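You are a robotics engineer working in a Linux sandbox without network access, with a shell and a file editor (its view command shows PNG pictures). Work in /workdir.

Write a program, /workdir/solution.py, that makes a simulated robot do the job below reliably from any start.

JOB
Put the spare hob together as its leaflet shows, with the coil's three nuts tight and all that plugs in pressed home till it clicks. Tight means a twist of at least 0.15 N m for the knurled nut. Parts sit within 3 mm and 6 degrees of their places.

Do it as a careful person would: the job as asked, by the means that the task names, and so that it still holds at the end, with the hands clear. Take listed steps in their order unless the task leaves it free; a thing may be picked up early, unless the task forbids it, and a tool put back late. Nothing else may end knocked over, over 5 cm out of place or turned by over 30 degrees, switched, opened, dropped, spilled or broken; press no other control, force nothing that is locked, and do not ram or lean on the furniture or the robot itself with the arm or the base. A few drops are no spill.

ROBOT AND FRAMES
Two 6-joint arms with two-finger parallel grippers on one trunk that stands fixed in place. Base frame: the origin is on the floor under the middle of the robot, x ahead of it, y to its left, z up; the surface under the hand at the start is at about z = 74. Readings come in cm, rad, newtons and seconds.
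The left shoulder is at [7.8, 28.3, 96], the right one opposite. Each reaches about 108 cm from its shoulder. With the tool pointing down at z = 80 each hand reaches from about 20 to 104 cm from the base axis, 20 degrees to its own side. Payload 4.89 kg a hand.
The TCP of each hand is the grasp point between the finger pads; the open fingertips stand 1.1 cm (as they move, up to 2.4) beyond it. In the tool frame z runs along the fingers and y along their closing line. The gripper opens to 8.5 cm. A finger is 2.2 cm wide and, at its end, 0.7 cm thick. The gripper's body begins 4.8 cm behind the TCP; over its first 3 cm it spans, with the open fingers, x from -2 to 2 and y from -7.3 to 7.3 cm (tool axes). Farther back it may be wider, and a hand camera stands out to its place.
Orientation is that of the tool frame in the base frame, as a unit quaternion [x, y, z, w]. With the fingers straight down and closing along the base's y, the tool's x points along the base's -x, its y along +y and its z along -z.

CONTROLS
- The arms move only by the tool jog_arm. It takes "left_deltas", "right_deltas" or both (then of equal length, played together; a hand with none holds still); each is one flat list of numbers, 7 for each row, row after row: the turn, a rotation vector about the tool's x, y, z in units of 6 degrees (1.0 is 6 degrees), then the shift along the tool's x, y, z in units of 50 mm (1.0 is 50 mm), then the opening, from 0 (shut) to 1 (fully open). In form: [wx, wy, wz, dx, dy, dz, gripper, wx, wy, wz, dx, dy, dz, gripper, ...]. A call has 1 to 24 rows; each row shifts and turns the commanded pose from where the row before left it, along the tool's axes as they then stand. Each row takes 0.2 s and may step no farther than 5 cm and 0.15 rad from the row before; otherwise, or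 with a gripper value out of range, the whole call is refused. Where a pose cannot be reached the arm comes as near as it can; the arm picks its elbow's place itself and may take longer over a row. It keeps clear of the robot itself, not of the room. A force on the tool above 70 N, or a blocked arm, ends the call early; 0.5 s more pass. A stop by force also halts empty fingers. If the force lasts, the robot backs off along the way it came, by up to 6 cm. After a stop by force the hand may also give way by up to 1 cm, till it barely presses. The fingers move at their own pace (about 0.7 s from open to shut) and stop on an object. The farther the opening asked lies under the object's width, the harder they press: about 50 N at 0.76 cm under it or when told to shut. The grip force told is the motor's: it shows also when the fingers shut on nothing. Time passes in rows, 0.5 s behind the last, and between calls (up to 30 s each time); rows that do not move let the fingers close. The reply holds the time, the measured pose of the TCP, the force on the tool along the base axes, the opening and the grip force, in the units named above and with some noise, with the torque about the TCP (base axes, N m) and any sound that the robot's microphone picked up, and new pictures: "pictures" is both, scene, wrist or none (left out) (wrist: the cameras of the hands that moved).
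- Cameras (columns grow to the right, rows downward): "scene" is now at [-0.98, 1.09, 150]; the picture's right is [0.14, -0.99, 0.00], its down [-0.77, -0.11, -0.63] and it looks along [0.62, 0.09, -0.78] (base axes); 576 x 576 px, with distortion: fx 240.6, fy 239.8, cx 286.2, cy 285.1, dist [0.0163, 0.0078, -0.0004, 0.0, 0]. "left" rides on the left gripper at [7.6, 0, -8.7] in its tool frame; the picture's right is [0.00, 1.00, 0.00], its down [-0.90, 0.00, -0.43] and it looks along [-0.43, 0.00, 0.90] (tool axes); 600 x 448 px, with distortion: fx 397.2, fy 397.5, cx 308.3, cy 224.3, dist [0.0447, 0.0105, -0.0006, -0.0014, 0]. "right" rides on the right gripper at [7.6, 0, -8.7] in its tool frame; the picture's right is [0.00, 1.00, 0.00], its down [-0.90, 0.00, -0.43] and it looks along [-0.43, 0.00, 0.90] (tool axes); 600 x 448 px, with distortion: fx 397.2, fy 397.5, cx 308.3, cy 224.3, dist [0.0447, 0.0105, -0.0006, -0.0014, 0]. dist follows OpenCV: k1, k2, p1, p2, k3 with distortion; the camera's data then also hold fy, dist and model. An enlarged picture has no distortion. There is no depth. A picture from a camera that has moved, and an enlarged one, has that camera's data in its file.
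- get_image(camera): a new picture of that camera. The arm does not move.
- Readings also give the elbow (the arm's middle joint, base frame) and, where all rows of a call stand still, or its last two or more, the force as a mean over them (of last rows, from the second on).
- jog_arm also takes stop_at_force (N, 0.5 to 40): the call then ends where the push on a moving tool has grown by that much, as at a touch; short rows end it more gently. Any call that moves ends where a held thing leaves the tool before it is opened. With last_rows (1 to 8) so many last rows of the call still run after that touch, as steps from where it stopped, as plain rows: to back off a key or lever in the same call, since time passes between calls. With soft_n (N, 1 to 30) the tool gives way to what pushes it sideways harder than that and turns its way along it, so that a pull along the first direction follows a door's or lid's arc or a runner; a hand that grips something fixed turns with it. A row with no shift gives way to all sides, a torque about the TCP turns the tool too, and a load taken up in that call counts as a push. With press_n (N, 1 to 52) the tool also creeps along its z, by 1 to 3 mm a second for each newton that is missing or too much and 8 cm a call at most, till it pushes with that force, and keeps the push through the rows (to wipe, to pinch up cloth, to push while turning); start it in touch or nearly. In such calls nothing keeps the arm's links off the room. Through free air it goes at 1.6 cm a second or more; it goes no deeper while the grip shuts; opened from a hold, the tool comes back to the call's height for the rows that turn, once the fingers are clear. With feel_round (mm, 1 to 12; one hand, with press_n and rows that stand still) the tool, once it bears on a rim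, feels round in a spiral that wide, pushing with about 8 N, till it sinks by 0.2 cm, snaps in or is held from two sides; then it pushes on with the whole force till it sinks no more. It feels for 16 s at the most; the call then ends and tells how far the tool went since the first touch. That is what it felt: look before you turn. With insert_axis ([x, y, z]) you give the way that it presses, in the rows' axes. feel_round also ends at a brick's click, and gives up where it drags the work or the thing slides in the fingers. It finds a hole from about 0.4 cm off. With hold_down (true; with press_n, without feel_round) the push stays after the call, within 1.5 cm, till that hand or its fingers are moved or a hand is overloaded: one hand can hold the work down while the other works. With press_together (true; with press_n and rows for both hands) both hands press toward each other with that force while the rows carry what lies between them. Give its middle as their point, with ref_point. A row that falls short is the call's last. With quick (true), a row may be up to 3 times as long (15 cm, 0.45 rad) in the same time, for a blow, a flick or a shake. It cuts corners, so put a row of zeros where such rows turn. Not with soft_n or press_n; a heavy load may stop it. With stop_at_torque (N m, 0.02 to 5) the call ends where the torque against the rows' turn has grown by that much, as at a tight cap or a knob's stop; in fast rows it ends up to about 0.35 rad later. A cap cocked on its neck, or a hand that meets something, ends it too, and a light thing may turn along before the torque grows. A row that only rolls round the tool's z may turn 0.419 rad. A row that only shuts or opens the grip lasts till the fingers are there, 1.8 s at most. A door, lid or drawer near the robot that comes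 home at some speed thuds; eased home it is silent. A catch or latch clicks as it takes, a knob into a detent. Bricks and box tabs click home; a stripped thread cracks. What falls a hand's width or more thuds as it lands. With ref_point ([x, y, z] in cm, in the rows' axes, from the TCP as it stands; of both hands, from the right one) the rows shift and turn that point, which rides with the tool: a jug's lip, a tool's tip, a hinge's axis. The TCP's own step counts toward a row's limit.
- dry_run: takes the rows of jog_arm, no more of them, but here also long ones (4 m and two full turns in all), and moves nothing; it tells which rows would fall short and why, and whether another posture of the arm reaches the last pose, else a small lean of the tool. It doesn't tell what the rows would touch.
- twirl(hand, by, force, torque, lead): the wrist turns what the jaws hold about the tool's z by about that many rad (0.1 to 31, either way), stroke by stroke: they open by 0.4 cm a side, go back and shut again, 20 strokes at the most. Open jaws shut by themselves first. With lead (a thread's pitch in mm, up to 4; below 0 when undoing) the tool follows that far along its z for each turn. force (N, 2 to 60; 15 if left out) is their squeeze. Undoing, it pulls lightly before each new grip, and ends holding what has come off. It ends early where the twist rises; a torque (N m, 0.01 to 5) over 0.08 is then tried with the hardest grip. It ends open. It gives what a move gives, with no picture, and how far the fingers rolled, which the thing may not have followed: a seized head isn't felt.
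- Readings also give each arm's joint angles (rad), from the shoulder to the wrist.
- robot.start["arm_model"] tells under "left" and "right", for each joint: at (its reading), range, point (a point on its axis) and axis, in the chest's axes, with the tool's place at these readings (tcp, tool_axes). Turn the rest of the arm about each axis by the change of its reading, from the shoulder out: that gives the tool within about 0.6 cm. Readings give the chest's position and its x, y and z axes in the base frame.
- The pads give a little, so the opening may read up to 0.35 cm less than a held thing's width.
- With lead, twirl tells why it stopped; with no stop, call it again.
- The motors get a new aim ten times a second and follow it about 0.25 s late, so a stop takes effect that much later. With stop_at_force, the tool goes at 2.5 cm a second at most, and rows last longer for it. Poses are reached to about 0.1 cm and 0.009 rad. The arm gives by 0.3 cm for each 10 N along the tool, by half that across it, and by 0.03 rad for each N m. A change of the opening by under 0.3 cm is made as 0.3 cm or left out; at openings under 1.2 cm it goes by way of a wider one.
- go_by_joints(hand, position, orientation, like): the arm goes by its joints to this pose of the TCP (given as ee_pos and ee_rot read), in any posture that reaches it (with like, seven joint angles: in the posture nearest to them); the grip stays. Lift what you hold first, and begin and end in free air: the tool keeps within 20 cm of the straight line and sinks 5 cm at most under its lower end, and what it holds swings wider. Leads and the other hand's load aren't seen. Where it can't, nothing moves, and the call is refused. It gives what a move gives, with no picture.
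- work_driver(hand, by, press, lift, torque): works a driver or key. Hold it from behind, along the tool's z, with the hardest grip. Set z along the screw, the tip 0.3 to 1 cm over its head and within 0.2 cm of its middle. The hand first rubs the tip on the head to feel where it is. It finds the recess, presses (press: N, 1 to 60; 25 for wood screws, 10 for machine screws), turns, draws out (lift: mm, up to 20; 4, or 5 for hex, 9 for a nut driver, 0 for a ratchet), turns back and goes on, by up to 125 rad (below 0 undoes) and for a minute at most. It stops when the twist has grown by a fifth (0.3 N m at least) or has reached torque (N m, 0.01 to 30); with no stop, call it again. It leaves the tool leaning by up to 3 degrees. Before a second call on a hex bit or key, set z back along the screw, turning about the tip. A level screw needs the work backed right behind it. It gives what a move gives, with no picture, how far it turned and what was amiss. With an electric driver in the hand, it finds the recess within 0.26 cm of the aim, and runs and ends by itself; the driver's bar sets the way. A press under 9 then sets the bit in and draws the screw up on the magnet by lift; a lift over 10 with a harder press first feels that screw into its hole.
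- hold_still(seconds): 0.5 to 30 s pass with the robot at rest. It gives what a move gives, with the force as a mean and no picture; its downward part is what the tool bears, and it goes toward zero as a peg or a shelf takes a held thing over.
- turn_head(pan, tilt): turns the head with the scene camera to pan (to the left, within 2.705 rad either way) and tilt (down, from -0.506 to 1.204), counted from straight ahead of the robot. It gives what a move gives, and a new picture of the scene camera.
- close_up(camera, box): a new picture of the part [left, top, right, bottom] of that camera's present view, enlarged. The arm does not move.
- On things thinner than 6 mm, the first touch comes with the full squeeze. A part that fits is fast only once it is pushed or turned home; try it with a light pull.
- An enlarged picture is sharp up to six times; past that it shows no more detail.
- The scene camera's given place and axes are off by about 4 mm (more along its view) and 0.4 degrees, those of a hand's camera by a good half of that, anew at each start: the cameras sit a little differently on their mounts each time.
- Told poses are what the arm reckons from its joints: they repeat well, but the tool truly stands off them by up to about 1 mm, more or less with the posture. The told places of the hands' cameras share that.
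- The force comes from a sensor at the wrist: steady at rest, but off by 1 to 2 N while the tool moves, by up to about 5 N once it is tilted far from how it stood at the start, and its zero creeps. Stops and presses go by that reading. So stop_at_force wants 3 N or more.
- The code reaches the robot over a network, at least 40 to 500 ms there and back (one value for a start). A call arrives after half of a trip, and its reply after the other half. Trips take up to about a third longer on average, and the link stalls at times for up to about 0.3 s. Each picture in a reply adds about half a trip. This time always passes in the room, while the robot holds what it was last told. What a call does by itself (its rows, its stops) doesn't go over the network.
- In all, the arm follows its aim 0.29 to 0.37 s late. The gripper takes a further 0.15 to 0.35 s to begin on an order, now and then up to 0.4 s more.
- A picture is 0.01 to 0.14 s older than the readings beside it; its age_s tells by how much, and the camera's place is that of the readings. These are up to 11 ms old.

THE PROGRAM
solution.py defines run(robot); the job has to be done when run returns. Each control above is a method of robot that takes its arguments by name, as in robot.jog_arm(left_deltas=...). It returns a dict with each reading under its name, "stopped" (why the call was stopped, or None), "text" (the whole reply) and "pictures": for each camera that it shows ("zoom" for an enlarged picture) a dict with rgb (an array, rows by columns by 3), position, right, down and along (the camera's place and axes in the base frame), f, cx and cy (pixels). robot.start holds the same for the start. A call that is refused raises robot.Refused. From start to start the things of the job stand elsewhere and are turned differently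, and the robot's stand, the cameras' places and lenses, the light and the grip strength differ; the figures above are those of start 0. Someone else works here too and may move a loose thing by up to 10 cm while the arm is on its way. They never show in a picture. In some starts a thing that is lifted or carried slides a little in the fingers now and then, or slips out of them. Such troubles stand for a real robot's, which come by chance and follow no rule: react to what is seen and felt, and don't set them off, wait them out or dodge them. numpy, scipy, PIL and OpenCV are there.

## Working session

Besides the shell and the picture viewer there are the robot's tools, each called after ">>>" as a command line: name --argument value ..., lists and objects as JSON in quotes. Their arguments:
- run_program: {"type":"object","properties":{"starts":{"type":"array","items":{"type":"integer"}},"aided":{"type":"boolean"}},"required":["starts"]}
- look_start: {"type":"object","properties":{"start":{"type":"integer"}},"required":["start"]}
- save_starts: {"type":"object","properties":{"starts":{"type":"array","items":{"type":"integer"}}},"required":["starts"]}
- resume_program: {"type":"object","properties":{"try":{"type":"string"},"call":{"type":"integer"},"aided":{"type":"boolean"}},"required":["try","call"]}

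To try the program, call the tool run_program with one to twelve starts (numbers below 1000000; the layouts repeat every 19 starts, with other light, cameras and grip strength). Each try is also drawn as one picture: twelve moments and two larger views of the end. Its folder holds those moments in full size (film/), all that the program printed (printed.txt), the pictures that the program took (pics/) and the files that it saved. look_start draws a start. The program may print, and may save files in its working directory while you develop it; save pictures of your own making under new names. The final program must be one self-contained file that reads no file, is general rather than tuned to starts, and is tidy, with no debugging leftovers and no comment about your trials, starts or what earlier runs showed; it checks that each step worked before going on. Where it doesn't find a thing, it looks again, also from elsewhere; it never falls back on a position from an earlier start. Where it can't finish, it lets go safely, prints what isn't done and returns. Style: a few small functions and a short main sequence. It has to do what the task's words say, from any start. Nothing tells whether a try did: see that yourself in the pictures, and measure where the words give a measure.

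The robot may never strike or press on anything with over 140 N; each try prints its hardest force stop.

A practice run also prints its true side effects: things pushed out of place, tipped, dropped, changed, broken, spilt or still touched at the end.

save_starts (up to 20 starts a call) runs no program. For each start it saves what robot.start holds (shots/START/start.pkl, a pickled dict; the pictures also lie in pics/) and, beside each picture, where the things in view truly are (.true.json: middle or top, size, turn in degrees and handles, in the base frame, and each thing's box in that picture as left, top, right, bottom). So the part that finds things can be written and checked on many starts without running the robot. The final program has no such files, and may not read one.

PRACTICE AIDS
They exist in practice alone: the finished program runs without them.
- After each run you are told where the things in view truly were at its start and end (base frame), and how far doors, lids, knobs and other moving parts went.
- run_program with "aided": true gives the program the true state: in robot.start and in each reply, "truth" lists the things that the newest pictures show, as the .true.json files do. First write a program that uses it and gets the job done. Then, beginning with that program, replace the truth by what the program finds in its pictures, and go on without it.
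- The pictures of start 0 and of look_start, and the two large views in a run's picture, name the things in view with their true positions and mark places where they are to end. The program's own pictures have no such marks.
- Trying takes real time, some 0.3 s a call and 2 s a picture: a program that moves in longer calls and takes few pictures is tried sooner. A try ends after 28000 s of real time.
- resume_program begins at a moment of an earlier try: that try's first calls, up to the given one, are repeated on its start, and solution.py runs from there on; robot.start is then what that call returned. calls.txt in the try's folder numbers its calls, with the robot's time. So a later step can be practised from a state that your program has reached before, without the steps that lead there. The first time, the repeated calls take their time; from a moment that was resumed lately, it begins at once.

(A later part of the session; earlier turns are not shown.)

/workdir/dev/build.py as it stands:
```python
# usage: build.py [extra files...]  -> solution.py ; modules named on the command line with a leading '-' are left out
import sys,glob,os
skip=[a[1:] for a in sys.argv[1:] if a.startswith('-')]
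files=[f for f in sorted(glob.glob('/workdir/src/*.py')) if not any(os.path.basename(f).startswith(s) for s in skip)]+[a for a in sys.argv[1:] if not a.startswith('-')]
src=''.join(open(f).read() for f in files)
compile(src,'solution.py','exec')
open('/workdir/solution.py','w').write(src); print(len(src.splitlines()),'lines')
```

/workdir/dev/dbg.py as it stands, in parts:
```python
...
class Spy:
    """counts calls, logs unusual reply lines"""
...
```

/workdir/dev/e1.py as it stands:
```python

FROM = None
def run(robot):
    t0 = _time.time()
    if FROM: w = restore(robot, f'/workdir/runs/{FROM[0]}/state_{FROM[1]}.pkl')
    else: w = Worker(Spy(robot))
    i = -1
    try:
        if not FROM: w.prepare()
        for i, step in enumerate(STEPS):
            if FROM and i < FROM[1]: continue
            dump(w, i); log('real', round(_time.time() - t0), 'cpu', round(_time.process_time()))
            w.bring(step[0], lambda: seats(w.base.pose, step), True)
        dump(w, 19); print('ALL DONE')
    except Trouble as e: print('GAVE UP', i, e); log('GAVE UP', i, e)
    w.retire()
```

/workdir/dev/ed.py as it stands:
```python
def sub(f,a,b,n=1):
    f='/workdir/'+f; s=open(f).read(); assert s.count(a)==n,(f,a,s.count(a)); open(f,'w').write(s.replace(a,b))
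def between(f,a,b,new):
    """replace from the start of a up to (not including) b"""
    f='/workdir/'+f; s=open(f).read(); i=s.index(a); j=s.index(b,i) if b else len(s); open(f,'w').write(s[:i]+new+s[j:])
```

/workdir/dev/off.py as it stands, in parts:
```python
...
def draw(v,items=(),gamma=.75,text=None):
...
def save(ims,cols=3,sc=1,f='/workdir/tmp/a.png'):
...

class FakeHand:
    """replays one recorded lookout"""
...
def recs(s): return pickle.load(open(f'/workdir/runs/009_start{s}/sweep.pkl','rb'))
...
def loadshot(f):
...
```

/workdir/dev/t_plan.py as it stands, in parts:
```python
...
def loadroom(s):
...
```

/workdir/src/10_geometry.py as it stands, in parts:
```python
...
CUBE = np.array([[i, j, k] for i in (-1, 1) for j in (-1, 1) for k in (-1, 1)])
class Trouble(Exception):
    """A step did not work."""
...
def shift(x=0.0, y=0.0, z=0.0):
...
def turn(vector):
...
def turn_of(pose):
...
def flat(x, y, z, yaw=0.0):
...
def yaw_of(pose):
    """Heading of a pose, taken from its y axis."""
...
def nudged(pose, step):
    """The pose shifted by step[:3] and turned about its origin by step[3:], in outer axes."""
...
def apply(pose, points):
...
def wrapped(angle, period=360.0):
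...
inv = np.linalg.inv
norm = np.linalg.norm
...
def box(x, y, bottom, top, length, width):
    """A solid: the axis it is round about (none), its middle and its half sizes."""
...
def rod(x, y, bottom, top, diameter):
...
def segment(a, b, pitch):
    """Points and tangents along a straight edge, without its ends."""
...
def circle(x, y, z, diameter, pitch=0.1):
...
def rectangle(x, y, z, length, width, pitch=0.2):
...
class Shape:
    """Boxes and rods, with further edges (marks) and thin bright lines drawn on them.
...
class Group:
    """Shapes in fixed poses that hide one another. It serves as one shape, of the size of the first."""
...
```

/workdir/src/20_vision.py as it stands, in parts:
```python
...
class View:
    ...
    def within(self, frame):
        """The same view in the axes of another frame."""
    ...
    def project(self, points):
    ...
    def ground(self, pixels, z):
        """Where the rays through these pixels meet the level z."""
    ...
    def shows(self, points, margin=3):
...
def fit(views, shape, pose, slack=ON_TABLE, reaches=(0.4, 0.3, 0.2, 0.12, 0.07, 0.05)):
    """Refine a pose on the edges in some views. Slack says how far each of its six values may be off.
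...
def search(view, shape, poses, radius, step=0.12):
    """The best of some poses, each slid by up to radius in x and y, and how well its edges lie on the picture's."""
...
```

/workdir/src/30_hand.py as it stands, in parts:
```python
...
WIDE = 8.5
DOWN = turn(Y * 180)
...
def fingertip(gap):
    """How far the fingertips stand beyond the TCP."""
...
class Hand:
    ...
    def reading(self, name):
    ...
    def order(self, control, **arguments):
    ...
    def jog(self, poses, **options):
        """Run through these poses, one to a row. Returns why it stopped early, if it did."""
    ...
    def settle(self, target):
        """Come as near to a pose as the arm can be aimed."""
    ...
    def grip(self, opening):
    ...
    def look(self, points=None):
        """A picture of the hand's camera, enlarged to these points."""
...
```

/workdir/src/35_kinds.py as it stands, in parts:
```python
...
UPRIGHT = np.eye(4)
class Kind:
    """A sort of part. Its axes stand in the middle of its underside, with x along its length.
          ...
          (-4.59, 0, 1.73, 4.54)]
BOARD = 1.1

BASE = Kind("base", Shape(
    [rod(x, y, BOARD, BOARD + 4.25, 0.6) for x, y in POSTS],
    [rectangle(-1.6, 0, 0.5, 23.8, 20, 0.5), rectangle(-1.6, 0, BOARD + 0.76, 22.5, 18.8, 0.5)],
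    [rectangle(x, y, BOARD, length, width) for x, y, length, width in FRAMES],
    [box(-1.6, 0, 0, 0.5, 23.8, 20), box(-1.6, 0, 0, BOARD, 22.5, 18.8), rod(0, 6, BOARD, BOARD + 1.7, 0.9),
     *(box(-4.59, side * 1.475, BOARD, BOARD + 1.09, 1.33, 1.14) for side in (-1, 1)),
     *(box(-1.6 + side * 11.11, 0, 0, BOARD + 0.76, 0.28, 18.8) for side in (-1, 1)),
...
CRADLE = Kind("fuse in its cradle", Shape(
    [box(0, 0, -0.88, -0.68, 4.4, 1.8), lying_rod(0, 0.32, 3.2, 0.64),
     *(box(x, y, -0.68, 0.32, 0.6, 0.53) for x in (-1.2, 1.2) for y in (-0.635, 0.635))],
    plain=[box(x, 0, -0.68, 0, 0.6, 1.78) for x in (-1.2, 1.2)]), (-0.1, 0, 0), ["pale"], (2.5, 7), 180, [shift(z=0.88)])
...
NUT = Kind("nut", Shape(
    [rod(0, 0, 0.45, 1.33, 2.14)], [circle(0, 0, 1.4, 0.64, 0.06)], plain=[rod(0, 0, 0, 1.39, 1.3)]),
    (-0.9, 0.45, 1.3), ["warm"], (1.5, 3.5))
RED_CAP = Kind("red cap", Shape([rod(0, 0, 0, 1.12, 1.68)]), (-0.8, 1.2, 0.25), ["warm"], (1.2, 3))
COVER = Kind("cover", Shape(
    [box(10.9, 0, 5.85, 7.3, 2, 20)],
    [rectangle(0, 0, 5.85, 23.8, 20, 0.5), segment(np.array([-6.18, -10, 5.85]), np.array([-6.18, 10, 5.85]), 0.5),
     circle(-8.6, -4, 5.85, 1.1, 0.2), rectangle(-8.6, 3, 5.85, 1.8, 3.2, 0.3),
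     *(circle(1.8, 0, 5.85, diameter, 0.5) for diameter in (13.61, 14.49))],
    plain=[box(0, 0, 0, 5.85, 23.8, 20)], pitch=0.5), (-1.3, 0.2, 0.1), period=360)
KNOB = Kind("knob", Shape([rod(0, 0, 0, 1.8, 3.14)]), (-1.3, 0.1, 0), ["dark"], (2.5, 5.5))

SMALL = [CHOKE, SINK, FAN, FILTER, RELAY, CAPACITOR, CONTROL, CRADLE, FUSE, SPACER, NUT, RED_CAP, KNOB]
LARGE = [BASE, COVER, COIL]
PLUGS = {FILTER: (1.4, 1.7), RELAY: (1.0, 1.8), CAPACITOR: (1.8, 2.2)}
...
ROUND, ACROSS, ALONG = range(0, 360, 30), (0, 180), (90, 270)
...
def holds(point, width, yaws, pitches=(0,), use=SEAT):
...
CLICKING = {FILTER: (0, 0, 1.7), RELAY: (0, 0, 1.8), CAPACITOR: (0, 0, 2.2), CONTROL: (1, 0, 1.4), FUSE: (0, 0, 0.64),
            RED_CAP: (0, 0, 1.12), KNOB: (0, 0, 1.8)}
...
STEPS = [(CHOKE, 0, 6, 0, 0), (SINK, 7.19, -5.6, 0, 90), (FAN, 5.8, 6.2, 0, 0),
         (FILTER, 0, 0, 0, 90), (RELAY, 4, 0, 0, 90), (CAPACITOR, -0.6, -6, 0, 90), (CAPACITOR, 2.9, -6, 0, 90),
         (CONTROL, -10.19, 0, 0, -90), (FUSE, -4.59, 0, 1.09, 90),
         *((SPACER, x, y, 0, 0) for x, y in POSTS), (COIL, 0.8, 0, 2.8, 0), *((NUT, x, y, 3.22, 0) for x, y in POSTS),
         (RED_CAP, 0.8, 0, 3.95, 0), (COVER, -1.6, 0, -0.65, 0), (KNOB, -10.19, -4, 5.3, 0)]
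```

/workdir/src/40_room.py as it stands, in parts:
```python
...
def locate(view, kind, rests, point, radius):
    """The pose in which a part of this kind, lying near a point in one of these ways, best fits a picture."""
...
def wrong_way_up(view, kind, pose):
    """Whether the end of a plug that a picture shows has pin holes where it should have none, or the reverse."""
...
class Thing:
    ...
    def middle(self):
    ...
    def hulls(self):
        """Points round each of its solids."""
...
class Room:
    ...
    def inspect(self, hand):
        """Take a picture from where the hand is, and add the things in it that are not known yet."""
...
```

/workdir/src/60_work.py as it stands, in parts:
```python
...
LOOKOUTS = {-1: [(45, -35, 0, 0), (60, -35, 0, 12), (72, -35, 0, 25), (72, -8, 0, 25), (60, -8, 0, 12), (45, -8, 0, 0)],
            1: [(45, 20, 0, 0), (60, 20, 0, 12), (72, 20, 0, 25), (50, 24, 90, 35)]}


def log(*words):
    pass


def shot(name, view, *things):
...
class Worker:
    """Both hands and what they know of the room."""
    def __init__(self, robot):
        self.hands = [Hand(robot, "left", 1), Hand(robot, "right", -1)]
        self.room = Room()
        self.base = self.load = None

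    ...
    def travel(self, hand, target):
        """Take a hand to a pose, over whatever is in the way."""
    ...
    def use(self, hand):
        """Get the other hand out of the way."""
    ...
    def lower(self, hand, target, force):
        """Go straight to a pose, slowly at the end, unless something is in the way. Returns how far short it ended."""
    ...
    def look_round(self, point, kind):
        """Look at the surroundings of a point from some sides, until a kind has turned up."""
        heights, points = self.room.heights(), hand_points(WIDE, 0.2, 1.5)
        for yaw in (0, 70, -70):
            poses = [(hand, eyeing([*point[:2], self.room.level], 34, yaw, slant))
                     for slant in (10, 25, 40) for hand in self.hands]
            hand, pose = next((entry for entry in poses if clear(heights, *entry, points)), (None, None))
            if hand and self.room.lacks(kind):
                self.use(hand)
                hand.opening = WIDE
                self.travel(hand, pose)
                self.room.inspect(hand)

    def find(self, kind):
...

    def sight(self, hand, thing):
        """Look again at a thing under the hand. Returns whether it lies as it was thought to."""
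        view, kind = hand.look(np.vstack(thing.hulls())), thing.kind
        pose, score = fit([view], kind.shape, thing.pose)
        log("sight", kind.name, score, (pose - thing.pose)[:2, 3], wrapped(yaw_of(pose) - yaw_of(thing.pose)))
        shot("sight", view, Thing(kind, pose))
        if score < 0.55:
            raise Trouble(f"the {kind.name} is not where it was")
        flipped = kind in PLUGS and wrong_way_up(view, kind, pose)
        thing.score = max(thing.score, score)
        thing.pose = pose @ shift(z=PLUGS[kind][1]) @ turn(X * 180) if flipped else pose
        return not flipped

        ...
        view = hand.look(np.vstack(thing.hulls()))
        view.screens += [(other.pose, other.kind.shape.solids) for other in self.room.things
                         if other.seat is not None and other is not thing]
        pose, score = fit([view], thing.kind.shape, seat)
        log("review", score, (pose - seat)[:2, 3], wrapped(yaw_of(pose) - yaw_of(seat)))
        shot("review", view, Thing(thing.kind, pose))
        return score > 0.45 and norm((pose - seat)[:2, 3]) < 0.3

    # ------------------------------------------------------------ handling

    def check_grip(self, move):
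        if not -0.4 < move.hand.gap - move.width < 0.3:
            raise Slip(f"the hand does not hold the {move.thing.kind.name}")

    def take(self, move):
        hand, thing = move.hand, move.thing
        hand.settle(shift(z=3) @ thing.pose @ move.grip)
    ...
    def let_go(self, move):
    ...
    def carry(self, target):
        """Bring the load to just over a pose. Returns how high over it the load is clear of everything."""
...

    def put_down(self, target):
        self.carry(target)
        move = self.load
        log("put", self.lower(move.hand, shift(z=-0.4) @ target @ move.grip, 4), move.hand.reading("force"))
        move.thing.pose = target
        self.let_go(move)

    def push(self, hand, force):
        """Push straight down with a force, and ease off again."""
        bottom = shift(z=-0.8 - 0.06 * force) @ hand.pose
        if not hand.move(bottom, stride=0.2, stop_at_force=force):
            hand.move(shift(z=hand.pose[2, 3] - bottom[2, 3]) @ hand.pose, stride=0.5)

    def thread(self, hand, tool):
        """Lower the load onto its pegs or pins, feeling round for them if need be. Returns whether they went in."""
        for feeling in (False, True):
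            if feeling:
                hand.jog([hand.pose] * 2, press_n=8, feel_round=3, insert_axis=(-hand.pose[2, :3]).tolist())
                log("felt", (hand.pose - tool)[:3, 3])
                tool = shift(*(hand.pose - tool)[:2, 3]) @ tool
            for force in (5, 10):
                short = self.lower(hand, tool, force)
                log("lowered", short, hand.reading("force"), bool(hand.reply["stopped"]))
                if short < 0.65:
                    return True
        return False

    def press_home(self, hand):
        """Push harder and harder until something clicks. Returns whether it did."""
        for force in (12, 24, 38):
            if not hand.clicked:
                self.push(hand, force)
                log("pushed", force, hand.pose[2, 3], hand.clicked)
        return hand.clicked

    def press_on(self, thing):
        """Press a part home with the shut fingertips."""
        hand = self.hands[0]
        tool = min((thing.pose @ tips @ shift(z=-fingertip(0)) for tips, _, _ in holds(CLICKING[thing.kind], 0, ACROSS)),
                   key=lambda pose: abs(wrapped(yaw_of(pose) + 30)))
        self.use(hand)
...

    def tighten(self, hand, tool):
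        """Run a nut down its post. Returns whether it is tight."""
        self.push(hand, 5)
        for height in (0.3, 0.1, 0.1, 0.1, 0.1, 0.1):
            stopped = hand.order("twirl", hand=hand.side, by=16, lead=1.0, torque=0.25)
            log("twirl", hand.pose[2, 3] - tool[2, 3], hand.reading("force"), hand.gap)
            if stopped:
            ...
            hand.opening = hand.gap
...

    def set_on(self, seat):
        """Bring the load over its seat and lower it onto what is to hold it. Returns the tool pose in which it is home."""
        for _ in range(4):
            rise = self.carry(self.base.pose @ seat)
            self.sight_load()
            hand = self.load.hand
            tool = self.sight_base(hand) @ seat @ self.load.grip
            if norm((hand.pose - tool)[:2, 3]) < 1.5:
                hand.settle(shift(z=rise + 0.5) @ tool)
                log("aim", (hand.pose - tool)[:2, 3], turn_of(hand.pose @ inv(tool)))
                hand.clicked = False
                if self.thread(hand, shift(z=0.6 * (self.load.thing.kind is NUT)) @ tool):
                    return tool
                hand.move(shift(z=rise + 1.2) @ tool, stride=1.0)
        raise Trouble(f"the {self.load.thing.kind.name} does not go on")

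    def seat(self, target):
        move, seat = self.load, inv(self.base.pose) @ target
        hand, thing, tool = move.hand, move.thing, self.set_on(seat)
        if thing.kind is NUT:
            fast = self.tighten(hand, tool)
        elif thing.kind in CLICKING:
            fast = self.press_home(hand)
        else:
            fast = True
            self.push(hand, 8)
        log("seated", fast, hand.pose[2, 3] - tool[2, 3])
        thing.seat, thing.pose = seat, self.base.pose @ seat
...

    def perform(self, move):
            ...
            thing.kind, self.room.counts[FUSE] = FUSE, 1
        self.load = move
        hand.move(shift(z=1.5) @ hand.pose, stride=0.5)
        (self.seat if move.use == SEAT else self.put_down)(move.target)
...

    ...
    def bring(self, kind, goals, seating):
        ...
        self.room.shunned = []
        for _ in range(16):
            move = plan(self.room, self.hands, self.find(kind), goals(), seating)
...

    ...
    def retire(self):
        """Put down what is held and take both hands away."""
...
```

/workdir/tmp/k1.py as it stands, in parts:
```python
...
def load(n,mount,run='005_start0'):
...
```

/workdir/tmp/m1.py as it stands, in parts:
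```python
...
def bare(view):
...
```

View /workdir/tmp/a.png

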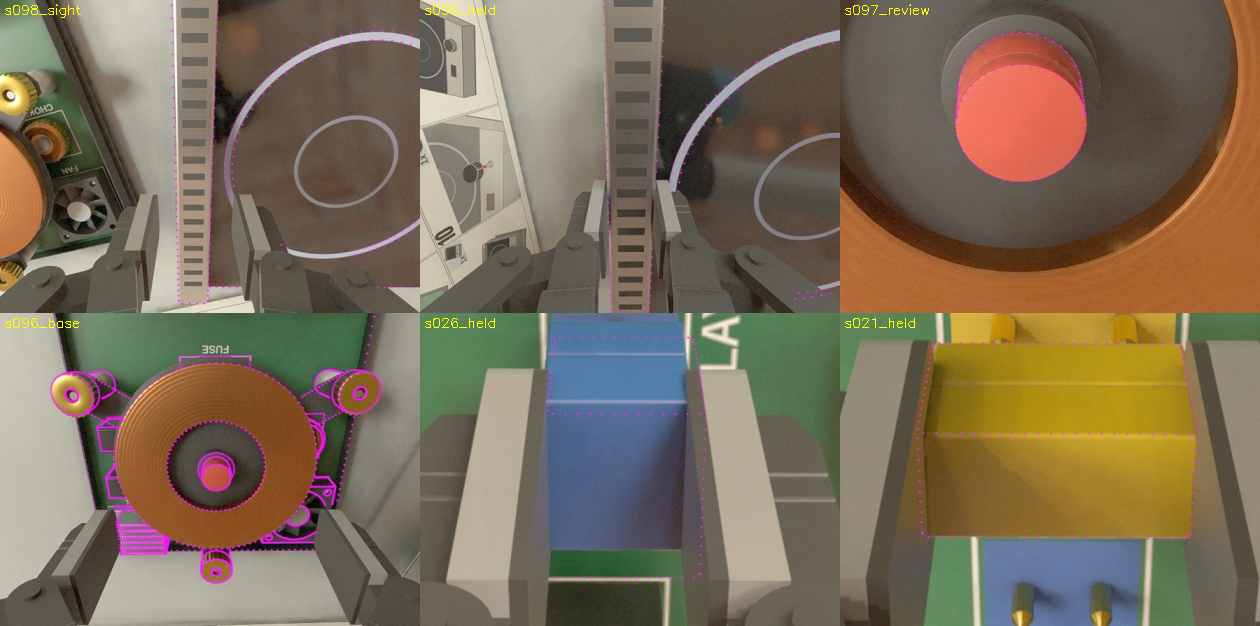

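```bash
cd /workdir && cat > /tmp/p1.py <<'EOF'
exec(open('/workdir/dev/ed.py').read())
K='src/35_kinds.py'
sub(K,'''BOARD = 1.1
''','''PINS = [*((x, y + side * apart / 2, 0.7, 0.24) for side in (-1, 1)
          for x, y, apart in ((0, 0, 1.4), (4, 0, 1.0), (-0.6, -6, 1.8), (2.9, -6, 1.8), (-10.19, 0, 8))),
        (0, 6, 1.7, 0.9), (3.8, 8.2, 1.4, 0.4), (7.8, 4.2, 1.4, 0.4), (7.19, -3.2, 1.0, 0.4), (7.19, -8, 1.0, 0.4)]
BOARD = 1.1
''')
sub(K,''' rod(0, 6, BOARD, BOARD + 1.7, 0.9),
     *(box(-4.59, side * 1.475, BOARD, BOARD + 1.09, 1.33, 1.14) for side in (-1, 1)),''','''
     *(rod(x, y, BOARD, BOARD + height, diameter) for x, y, height, diameter in PINS),
     *(box(-4.59, side * 1.475, BOARD, BOARD + 1.56, 1.33, 1.14) for side in (-1, 1)),''')
between(K,'COVER = Kind(','KNOB = Kind(','''COVER = Kind("cover", Shape(
    [box(10.9, 0, 5.9, 7.4, 2, 20)],
    [rectangle(0, 0, 5.9, 23.8, 20, 0.5), segment(np.array([-6.18, -10, 5.9]), np.array([-6.18, 10, 5.9]), 0.5),
     circle(-8.6, -4, 5.9, 1.1, 0.2), rectangle(-8.6, 3, 5.9, 1.8, 3.2, 0.3),
     *(circle(1.9, 0, 5.9, diameter, 0.5) for diameter in (13.6, 14.4, 5.5, 6.0)),
     *(rectangle(10.9, y, 7.4, 1.2, 0.4, 0.6) for y in range(-8, 9))],
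    plain=[box(0, 0, 0, 5.9, 23.8, 20)], pitch=0.5), (-1.3, 0.2, 0.1), period=360)
''')
EOF
python3 /tmp/p1.py; cat > /tmp/t.py <<'EOF'
exec(open('/workdir/dev/off.py').read())
ims=[]
for f in sorted(glob.glob('runs/016_start2/s*_sight.pkl')+glob.glob('runs/016_start2/s*_held.pkl')):
    v=loadshot(f); n,p=v.things[0]
    if n!='cover': continue
    if 'sight' in f:
        q,s=fit([v],COVER.shape,p); q2,s2=fit([v],COVER.shape,q,np.array([1,1,1,2,2,2.]))
        print(v.name,round(s,2),(q-p)[:2,3],round(s2,2),(q2-q)[:3,3],turn_of(q2@inv(q)))
    else:
        q,s=fit([v],COVER.shape,p,np.array([1,1,1,2,4,2.])); print(v.name,round(s,2),inv(q)[:3,3],turn_of(inv(q)@turn(Z*90)@DOWN) if 0 else inv(q)[:3,2])
    ims.append(draw(v,[(COVER.shape,q)]))
    if len(ims)>9: break
save(ims[:4],2,.9)
EOF
python3 /tmp/t.py
```

```text
s048_sight 0.88 [0.021 0.009] 0.91 [-0.003 -0.005 -0.007] [-0.152  0.001 -0.07 ]
s098_sight 0.87 [ 0.018 -0.011] 0.89 [-0.011 -0.007  0.009] [-0.065  0.119 -0.071]
s099_held 0.91 [11.014  0.133  8.481] [-0.019  0.002 -1.   ]
s101_sight 0.9 [ 0.038 -0.019] 0.9 [-0.007 -0.009  0.009] [-0.065  0.104 -0.049]
s102_held 0.9 [10.963  0.472  8.708] [-0.021 -0.168 -0.986]
s104_sight 0.85 [-0.008 -0.007] 0.88 [-0.014 -0.016  0.011] [-0.179  0.164 -0.206]
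s105_held 0.9 [10.94  -0.265  8.726] [-0.015  0.181 -0.983]
s107_sight 0.88 [-0.017 -0.   ] 0.88 [ 0.001 -0.017  0.043] [-0.074  0.082 -0.008]
s108_held 0.91 [10.995  0.968  8.733] [-0.02  -0.344 -0.939]
s110_sight 0.79 [-0.009 -0.01 ] 0.84 [-0.007 -0.017  0.   ] [-0.218  0.215 -0.34 ]
```

```bash
cd /workdir && cat > /tmp/t.py <<'EOF'
exec(open('/workdir/dev/t_plan.py').read().split("if __name__")[0])
ims=[]
for s in (7,8,9,10,11,12):
    room=loadroom(s); k=next(t for t in room.things if t.kind is KNOB); best=None
    for d in recs(s):
        h=FakeHand(d); v=h.look()
        if v.shows(k.hulls()[0],30).all():
            dist=norm(v.eye-k.middle)
            if best is None or dist<best[0]: best=(dist,h)
    v=best[1].look(k.hulls()[0]); im=draw(v,gamma=.45); ims.append(cv2.resize(im[100:500,100:500],(210,210)))
save(ims,6,1)
EOF
python3 /tmp/t.py; ls pics tmp | head -60 | tr '\n' ' '
```

```text
pics:  tmp: a.png b.png c.png c1.py cal.py cal0.pkl cal2.py d1.py d2.py d3.py d4.py d5.py d6.py h.py k.py k1.py k2.py m.py m1.py mounts.pkl o.py o1.txt o2.txt room10.pkl room11.pkl room12.pkl room13.pkl room14.pkl room15.pkl room16.pkl room17.pkl room18.pkl room7.pkl room8.pkl room9.pkl sc0.png sc12.png sc16.png sc4.png sc8.png t.py t1.py t2.py t3.py 
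```

View /workdir/tmp/a.png

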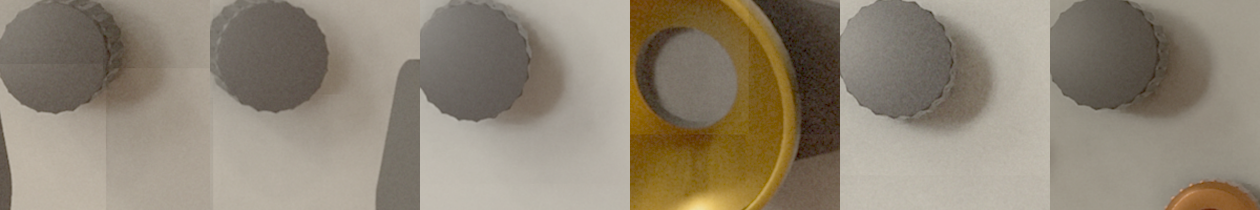

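```bash
cd /workdir && cat > /tmp/t.py <<'EOF'
exec(open('/workdir/dev/t_plan.py').read().split("if __name__")[0])
for s in range(7,19):
    room=loadroom(s); ex=[]
    for k in SMALL+LARGE:
        ts=sorted((t for t in room.things if t.kind is k),key=lambda t:-t.score)
        if len(ts)>room.counts[k]: ex.append((k.name,[(round(float(t.score),2),*t.middle[:2].round().tolist()) for t in ts]))
    if ex: print(s,ex)
EOF
python3 /tmp/t.py
cat > /tmp/p2.py <<'EOF'
exec(open('/workdir/dev/ed.py').read())
W='src/60_work.py'
sub(W,"self.base = self.load = None","self.base = self.load = self.first_seen = None")
between(W,'    def sight(self, hand, thing):','    # ------------------------------------------------------------ handling','''    def close_look(self, hand, thing, margin=0.0):
        """An enlarged picture of a thing, with its neighbours noted as what may hide it."""
        points = np.vstack(thing.hulls())
        view = hand.look(np.vstack([points + margin * corner for corner in CUBE]))
        view.screens += [(other.pose, other.kind.shape.solids) for other in self.room.things if other is not thing
                         and other.kind not in (BASE, CRADLE) and norm(other.middle - thing.middle) < 18]
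        return view

    def sight(self, hand, thing):
        """Look again at a thing under the hand. Returns whether it lies as it was thought to."""
        view, kind = self.close_look(hand, thing, 0.5), thing.kind
        coarse, _ = search(view, kind.shape, [nudged(thing.pose, np.r_[np.zeros(5), yaw]) for yaw in range(-12, 13, 4)], 1.2)
        pose, score = max((fit([view], kind.shape, start) for start in (thing.pose, coarse)), key=lambda found: found[1])
        log("sight", kind.name, score, (pose - thing.pose)[:2, 3], wrapped(yaw_of(pose) - yaw_of(thing.pose)))
        shot("sight", view, Thing(kind, pose))
        if score < 0.55:
            raise Trouble(f"the {kind.name} is not where it was")
        flipped = kind in PLUGS and wrong_way_up(view, kind, pose)
        thing.score = max(thing.score, score)
        thing.pose = pose @ shift(z=PLUGS[kind][1]) @ turn(X * 180) if flipped else pose
        return not flipped

    def sight_grip(self, move):
        """Note how a thing sits between the fingers while it still rests where it was, and how that looks."""
        hand, thing = move.hand, move.thing
        view = self.close_look(hand, thing, 0.5)
        pose, score = fit([view], thing.kind.shape, thing.pose)
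        log("gripped", score, (pose - thing.pose)[:2, 3], wrapped(yaw_of(pose) - yaw_of(thing.pose)))
        shot("gripped", view, Thing(thing.kind, pose))
        thing.pose = pose if score > 0.5 else thing.pose
        self.load = move._replace(grip=inv(thing.pose) @ hand.pose)
        self.first_seen, _ = fit([view.within(hand.pose)], thing.kind.shape, inv(self.load.grip), IN_HAND)

    def sight_load(self):
        """See whether the held thing has slid or sagged between the fingers, and allow for it."""
        hand, kind, before = self.load.hand, self.load.thing.kind, self.first_seen
        points = apply(hand.pose @ before, kind.shape.skin)
        view = hand.look(np.vstack([points + 0.5 * corner - 0.5 * Z for corner in CUBE])).within(hand.pose)
        fits = [fit([view], kind.shape, shift(*-slide * hand.pose[2, :3]) @ before, IN_HAND) for slide in SLIDES]
        seen, score = fits[np.argmax(np.array([score for _, score in fits]) - 0.1 * SLIDES)]
        change = norm(apply(seen, kind.shape.skin) - apply(before, kind.shape.skin), axis=1).max()
        log("held", score, change, (seen - before)[:3, 3], turn_of(seen @ inv(before)))
        shot("held", view, Thing(kind, seen))
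        if score < 0.45:
            raise Trouble(f"the {kind.name} has twisted in the fingers")
        if change > 0.15:
            self.load, self.first_seen = self.load._replace(grip=self.load.grip @ before @ inv(seen)), seen

    def sight_base(self, hand, seat):
        """Find the base, with all that is on it, so that a seat on it is placed as this hand sees it from here."""
        view, base = hand.look(), self.base
        seated = [thing for thing in self.room.things if thing.seat is not None]
        hob = Kind("hob", Group([(UPRIGHT, BASE.shape)] + [(thing.seat, thing.kind.shape) for thing in seated]), None, period=360)
        if self.load:
            view.screens += [(hand.pose @ inv(self.load.grip), self.load.thing.kind.shape.solids)]
        slack = np.array([1, 1, 0.15, 0.4, 0.4, 5])
        pose, score = fit([view], hob.shape, base.pose, slack)
        if score < 0.55:
            moved, _ = locate(view, hob, [shift(z=self.room.level)], base.middle, 12)
            pose, score = max((pose, score), fit([view], hob.shape, moved, slack), key=lambda found: found[1])
        log("base", score, (pose - base.pose)[:3, 3], turn_of(pose @ inv(base.pose)))
        shot("base", view, Thing(hob, pose))
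        if score < 0.45:
            raise Trouble("the base is not where it was")
        spot = view.ground(view.project(apply(pose, seat[:3, 3])), self.room.level + seat[2, 3])
        base.pose = flat(*spot, yaw_of(pose)) @ shift(*-seat[:3, 3])
        for thing in seated:
            thing.pose = base.pose @ thing.seat

    def in_place(self, hand, thing):
        """Whether a part that has just been let go is seen in its seat."""
        hand.grip(WIDE)
        self.sight_base(hand, thing.seat)
        view = self.close_look(hand, thing)
        pose, score = fit([view], thing.kind.shape, thing.pose)
        log("review", score, (pose - thing.pose)[:2, 3], wrapped(yaw_of(pose) - yaw_of(thing.pose)))
        shot("review", view, Thing(thing.kind, pose))
        return score > 0.55 and norm((pose - thing.pose)[:2, 3]) < 0.3

''')
sub(W,'''def log(*words):''','''IN_HAND = np.array([0.15, 0.05, 0.3, 1.5, 4, 1])
SLIDES = np.array([0, 0.3, 0.6, 0.9])


def log(*words):''')
sub(W,'''(50, 24, 90, 35)]}


IN''','''(50, 24, 90, 35)]}
IN''')
between(W,'    def put_down(self, target):','    def tighten(self','''    def put_down(self, target):
        self.carry(target)
        move = self.load
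        log("put", self.lower(move.hand, shift(z=-0.4) @ target @ move.grip, 4), move.hand.reading("force"))
        move.thing.pose = target
        self.let_go(move)

    def push(self, hand, force):
        """Push straight down with a force, and ease off again."""
        start = hand.pose
        bottom = shift(z=-0.8 - 0.06 * force) @ start
        if force > 40:
            hand.jog([start] * 10, press_n=force, insert_axis=(-start[2, :3]).tolist())
            log("pressed", hand.pose[2, 3] - start[2, 3], hand.reading("force"))
        elif not hand.move(bottom, stride=0.2, stop_at_force=force):
            hand.move(shift(z=hand.pose[2, 3] - bottom[2, 3]) @ hand.pose, stride=0.5)

    def press_home(self, hand):
        """Push harder and harder until something clicks. Returns whether it did."""
        for force in (12, 24, 38, 50):
            if not hand.clicked:
                self.push(hand, force)
                log("pushed", force, hand.pose[2, 3], hand.clicked)
        return hand.clicked

    def thread(self, hand, tool):
        """Lower the load onto its pegs or pins, feeling round for them if need be. Returns whether they went in."""
        for feeling in (False, True):
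            if feeling:
                hand.jog([hand.pose] * 2, press_n=8, feel_round=3, insert_axis=(-hand.pose[2, :3]).tolist())
                log("felt", (hand.pose - tool)[:3, 3])
                tool = shift(*(hand.pose - tool)[:2, 3]) @ tool
            short = self.lower(hand, tool, 5)
            log("lowered", short, hand.reading("force"), bool(hand.reply["stopped"]))
            if self.load.thing.kind in CLICKING and short < 1:
                self.press_home(hand)
            else:
                self.push(hand, 5 if self.load.thing.kind is NUT else 9)
            log("depth", (hand.pose - tool)[:3, 3], hand.reading("torque"))
            if hand.clicked or hand.pose[2, 3] < tool[2, 3] + 0.28:
                return True
        return False

    def press_on(self, thing):
        """Press a part home with the shut fingertips."""
        hand = self.hands[0]
        tool = min((thing.pose @ tips @ shift(z=-fingertip(0)) for tips, _, _ in holds(CLICKING[thing.kind], 0, ACROSS)),
                   key=lambda pose: abs(wrapped(yaw_of(pose) + 30)))
        self.use(hand)
        hand.grip(0)
        self.travel(hand, shift(z=4) @ tool)
        self.sight_base(hand, thing.seat)
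        tool = shift(*(apply(thing.pose, CLICKING[thing.kind]) - tool[:3, 3])[:2]) @ tool
        hand.settle(shift(z=1.5) @ tool)
        log("tips", self.lower(hand, tool, 5))
        hand.clicked = False
        clicked = self.press_home(hand)
        hand.move(shift(z=5) @ tool, stride=1.5)
        return clicked

''')
sub(W,'''        self.push(hand, 5)
        for height in''','''        for height in''')
between(W,'    def set_on(self, seat):','        log("seated"','''    def set_on(self, seat):
        """Bring the load over its seat and lower it onto what is to hold it. Returns the tool pose in which it is home."""
        hand, kind = self.load.hand, self.load.thing.kind
        lookout = shift(-13 * (kind is COVER)) @ seat
        hand.clicked = False
        for _ in range(4):
            rise = self.carry(self.base.pose @ lookout)
            self.sight_load()
            self.sight_base(hand, seat)
            tool = self.base.pose @ seat @ self.load.grip
            if norm((hand.pose - self.base.pose @ lookout @ self.load.grip)[:2, 3]) < 1.5:
                if kind is COVER:
                    rise = self.carry(self.base.pose @ seat)
                    self.lower(hand, shift(z=3) @ tool, 5)
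                hand.settle(shift(z=2.8 if kind is COVER else rise + 0.5) @ tool)
                log("aim", (hand.pose - tool)[:2, 3], turn_of(hand.pose @ inv(tool)))
                if self.thread(hand, shift(z=0.6 * (kind is NUT)) @ tool):
                    return tool
                hand.move(shift(z=rise + 1.2) @ tool, stride=1.0)
        raise Trouble(f"the {kind.name} does not go on")

    def seat(self, target):
        move, seat = self.load, inv(self.base.pose) @ target
        hand, thing, tool = move.hand, move.thing, self.set_on(seat)
        fast = self.tighten(hand, tool) if thing.kind is NUT else hand.clicked or thing.kind not in CLICKING
''')
sub(W,'''        self.load = move
        hand.move(shift(z=1.5)''','''        self.sight_grip(move)
        hand.move(shift(z=1.5)''')
sub(W,'''                self.travel(hand, pose)
                self.room.inspect(hand)''','''                self.travel(hand, pose)
                shot("round", hand.look())
                self.room.inspect(hand)''')
EOF
python3 /tmp/p2.py && python3 dev/build.py dev/dbg.py dev/e1.py && cat > /tmp/e2.py <<'EOF'

def run(robot):
    w = Worker(Spy(robot)); h = w.hands[1]
    w.room.bare[:] = True
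    h.grip(0)
    t = flat(42, -42, 74 + fingertip(0)) @ DOWN
    h.move(shift(z=3) @ t)
    print('touch', w.lower(h, shift(z=-.5) @ t, 5), h.reading('force'))
    z = h.pose[2, 3]
    for f in (38, 50, 50):
        w.push(h, f); print(f, round(h.pose[2, 3] - z, 2), h.reading('force'), h.reply['time'], h.reply['stopped'])
        h.order('hold_still', seconds=1); print('   ', round(h.pose[2, 3] - z, 2), h.reading('force'))
    h.move(shift(z=10) @ t)
EOF
python3 dev/build.py dev/dbg.py /tmp/e2.py
```

```text
10 [('capacitor', [(0.82, 65.0, -4.0), (0.78, 73.0, -23.0), (0.65, 76.0, -60.0)]), ('knob', [(0.78, 54.0, -10.0), (0.64, 79.0, -47.0)])]
11 [('capacitor', [(0.86, 59.0, -18.0), (0.79, 53.0, 23.0), (0.66, 75.0, -47.0)]), ('nut', [(0.86, 57.0, 9.0), (0.85, 89.0, 4.0), (0.84, 50.0, 18.0), (0.62, 66.0, -40.0)])]
13 [('capacitor', [(0.84, 74.0, -24.0), (0.81, 61.0, 19.0), (0.61, 76.0, -61.0)])]
16 [('capacitor', [(0.89, 51.0, 21.0), (0.76, 53.0, -15.0), (0.67, 92.0, 28.0)]), ('fuse in its cradle', [(0.77, 55.0, 48.0), (0.61, 107.0, -10.0)])]
1533 lines
1530 lines
```

>>> run_program --starts '[0]'

```text
start 0: the program ran to its end; ended at 23 s after 11 calls; force stops 0; side effects: none; picture: runs/017_start0/film.png
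truly, at the start (base frame, cm): fan middle [67.8, -12.7, 74.7], turned 96.0 degrees; heat sink middle [92.6, -28.7, 75.2], turned -175.0 degrees; copper choke middle [47.6, 14.1, 74.7], turned -77.0 degrees; copper coil middle [82.4, -9.9, 74.9], turned -99.0 degrees; white spacer middle [50.2, -20.1, 75.4], turned -115.0 degrees; white spacer middle [84.5, -32.2, 75.4], turned -63.0 degrees; white spacer middle [82.5, -25.7, 75.4], turned 78.0 degrees; glass-topped cover middle [75.9, 46.7, 77.7], turned 87.0 degrees; black capacitor middle [87.8, 19.0, 74.8], turned 105.0 degrees; black capacitor middle [69.9, -23.6, 74.8], turned 40.0 degrees; blue relay middle [48.4, -26.1, 74.9], turned -9.0 degrees; yellow filter middle [49.8, -30.4, 74.6], turned 62.0 degrees; fuse middle [60.8, 47.8, 75.2], turned -90.0 degrees; control board middle [45.6, 25.2, 75.2], turned 45.0 degrees; knurled nut middle [59.7, -5.0, 74.7], turned -84.0 degrees; knurled nut middle [45.5, -8.3, 74.7], turned -143.0 degrees
truly, at the end (base frame, cm): fan middle [67.8, -12.7, 74.7], turned 96.0 degrees; heat sink middle [92.6, -28.7, 75.2], turned -175.0 degrees; copper choke middle [47.6, 14.1, 74.7], turned -77.0 degrees; copper coil middle [82.4, -9.9, 74.9], turned -99.0 degrees; white spacer middle [50.2, -20.1, 75.4], turned -115.0 degrees; white spacer middle [84.5, -32.2, 75.4], turned -63.0 degrees; white spacer middle [82.5, -25.7, 75.4], turned 78.0 degrees; glass-topped cover middle [75.9, 46.7, 77.7], turned 87.0 degrees; black capacitor middle [87.8, 19.0, 74.8], turned 105.0 degrees; black capacitor middle [69.9, -23.6, 74.8], turned 40.0 degrees; blue relay middle [48.4, -26.1, 74.9], turned -9.0 degrees; yellow filter middle [49.8, -30.4, 74.6], turned 62.0 degrees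; fuse middle [60.8, 47.8, 75.2], turned -90.0 degrees; control board middle [45.6, 25.2, 75.2], turned 45.0 degrees; knurled nut middle [59.7, -5.0, 74.7], turned -84.0 degrees; knurled nut middle [45.5, -8.3, 74.7], turned -143.0 degrees
touch 0.5080238553450869 [-0.5, 0.5, 1.6]
38 -0.01 [0.6, 0.7, 4.4] 10.7 stopped in row 8 (right hand): the force on the tool changed by as much as was asked; the commanded pose now lies on the row's line, as far along as the tool got
    -0.01 [-0.3, 0.3, 5.0]
50 -0.02 [-6.2, 3.8, 52.4] 15.1 None
    -0.02 [-6.1, 3.7, 52.4]
50 -0.02 [-6.2, 3.8, 52.5] 19.6 None
    -0.02 [-6.1, 3.7, 52.6]
```

```bash
cd /workdir && cat > /tmp/p3.py <<'EOF'
exec(open('/workdir/dev/ed.py').read())
W='src/60_work.py'
sub(W,'''            log("pressed", hand.pose[2, 3] - start[2, 3], hand.reading("force"))
''','''            for _ in range(4):
                if hand.reading("force")[2] > 6:
                    hand.move(shift(z=0.035 * hand.reading("force")[2]) @ hand.pose, stride=0.5)
                    log("eased", hand.pose[2, 3] - start[2, 3], hand.reading("force"))
''')
sub('dev/e1.py',"    w.retire()","""    except robot.Refused as e: print('REFUSED', i, e); log('REFUSED', i, e)
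    w.retire()""")
sub('dev/e1.py',"        for i, step in enumerate(STEPS):","        for i, step in enumerate(STEPS):")
sub(W,"for _ in range(16):","for _ in range(10):")
EOF
python3 /tmp/p3.py && python3 dev/build.py dev/dbg.py dev/e1.py
```

```text
1537 lines
```

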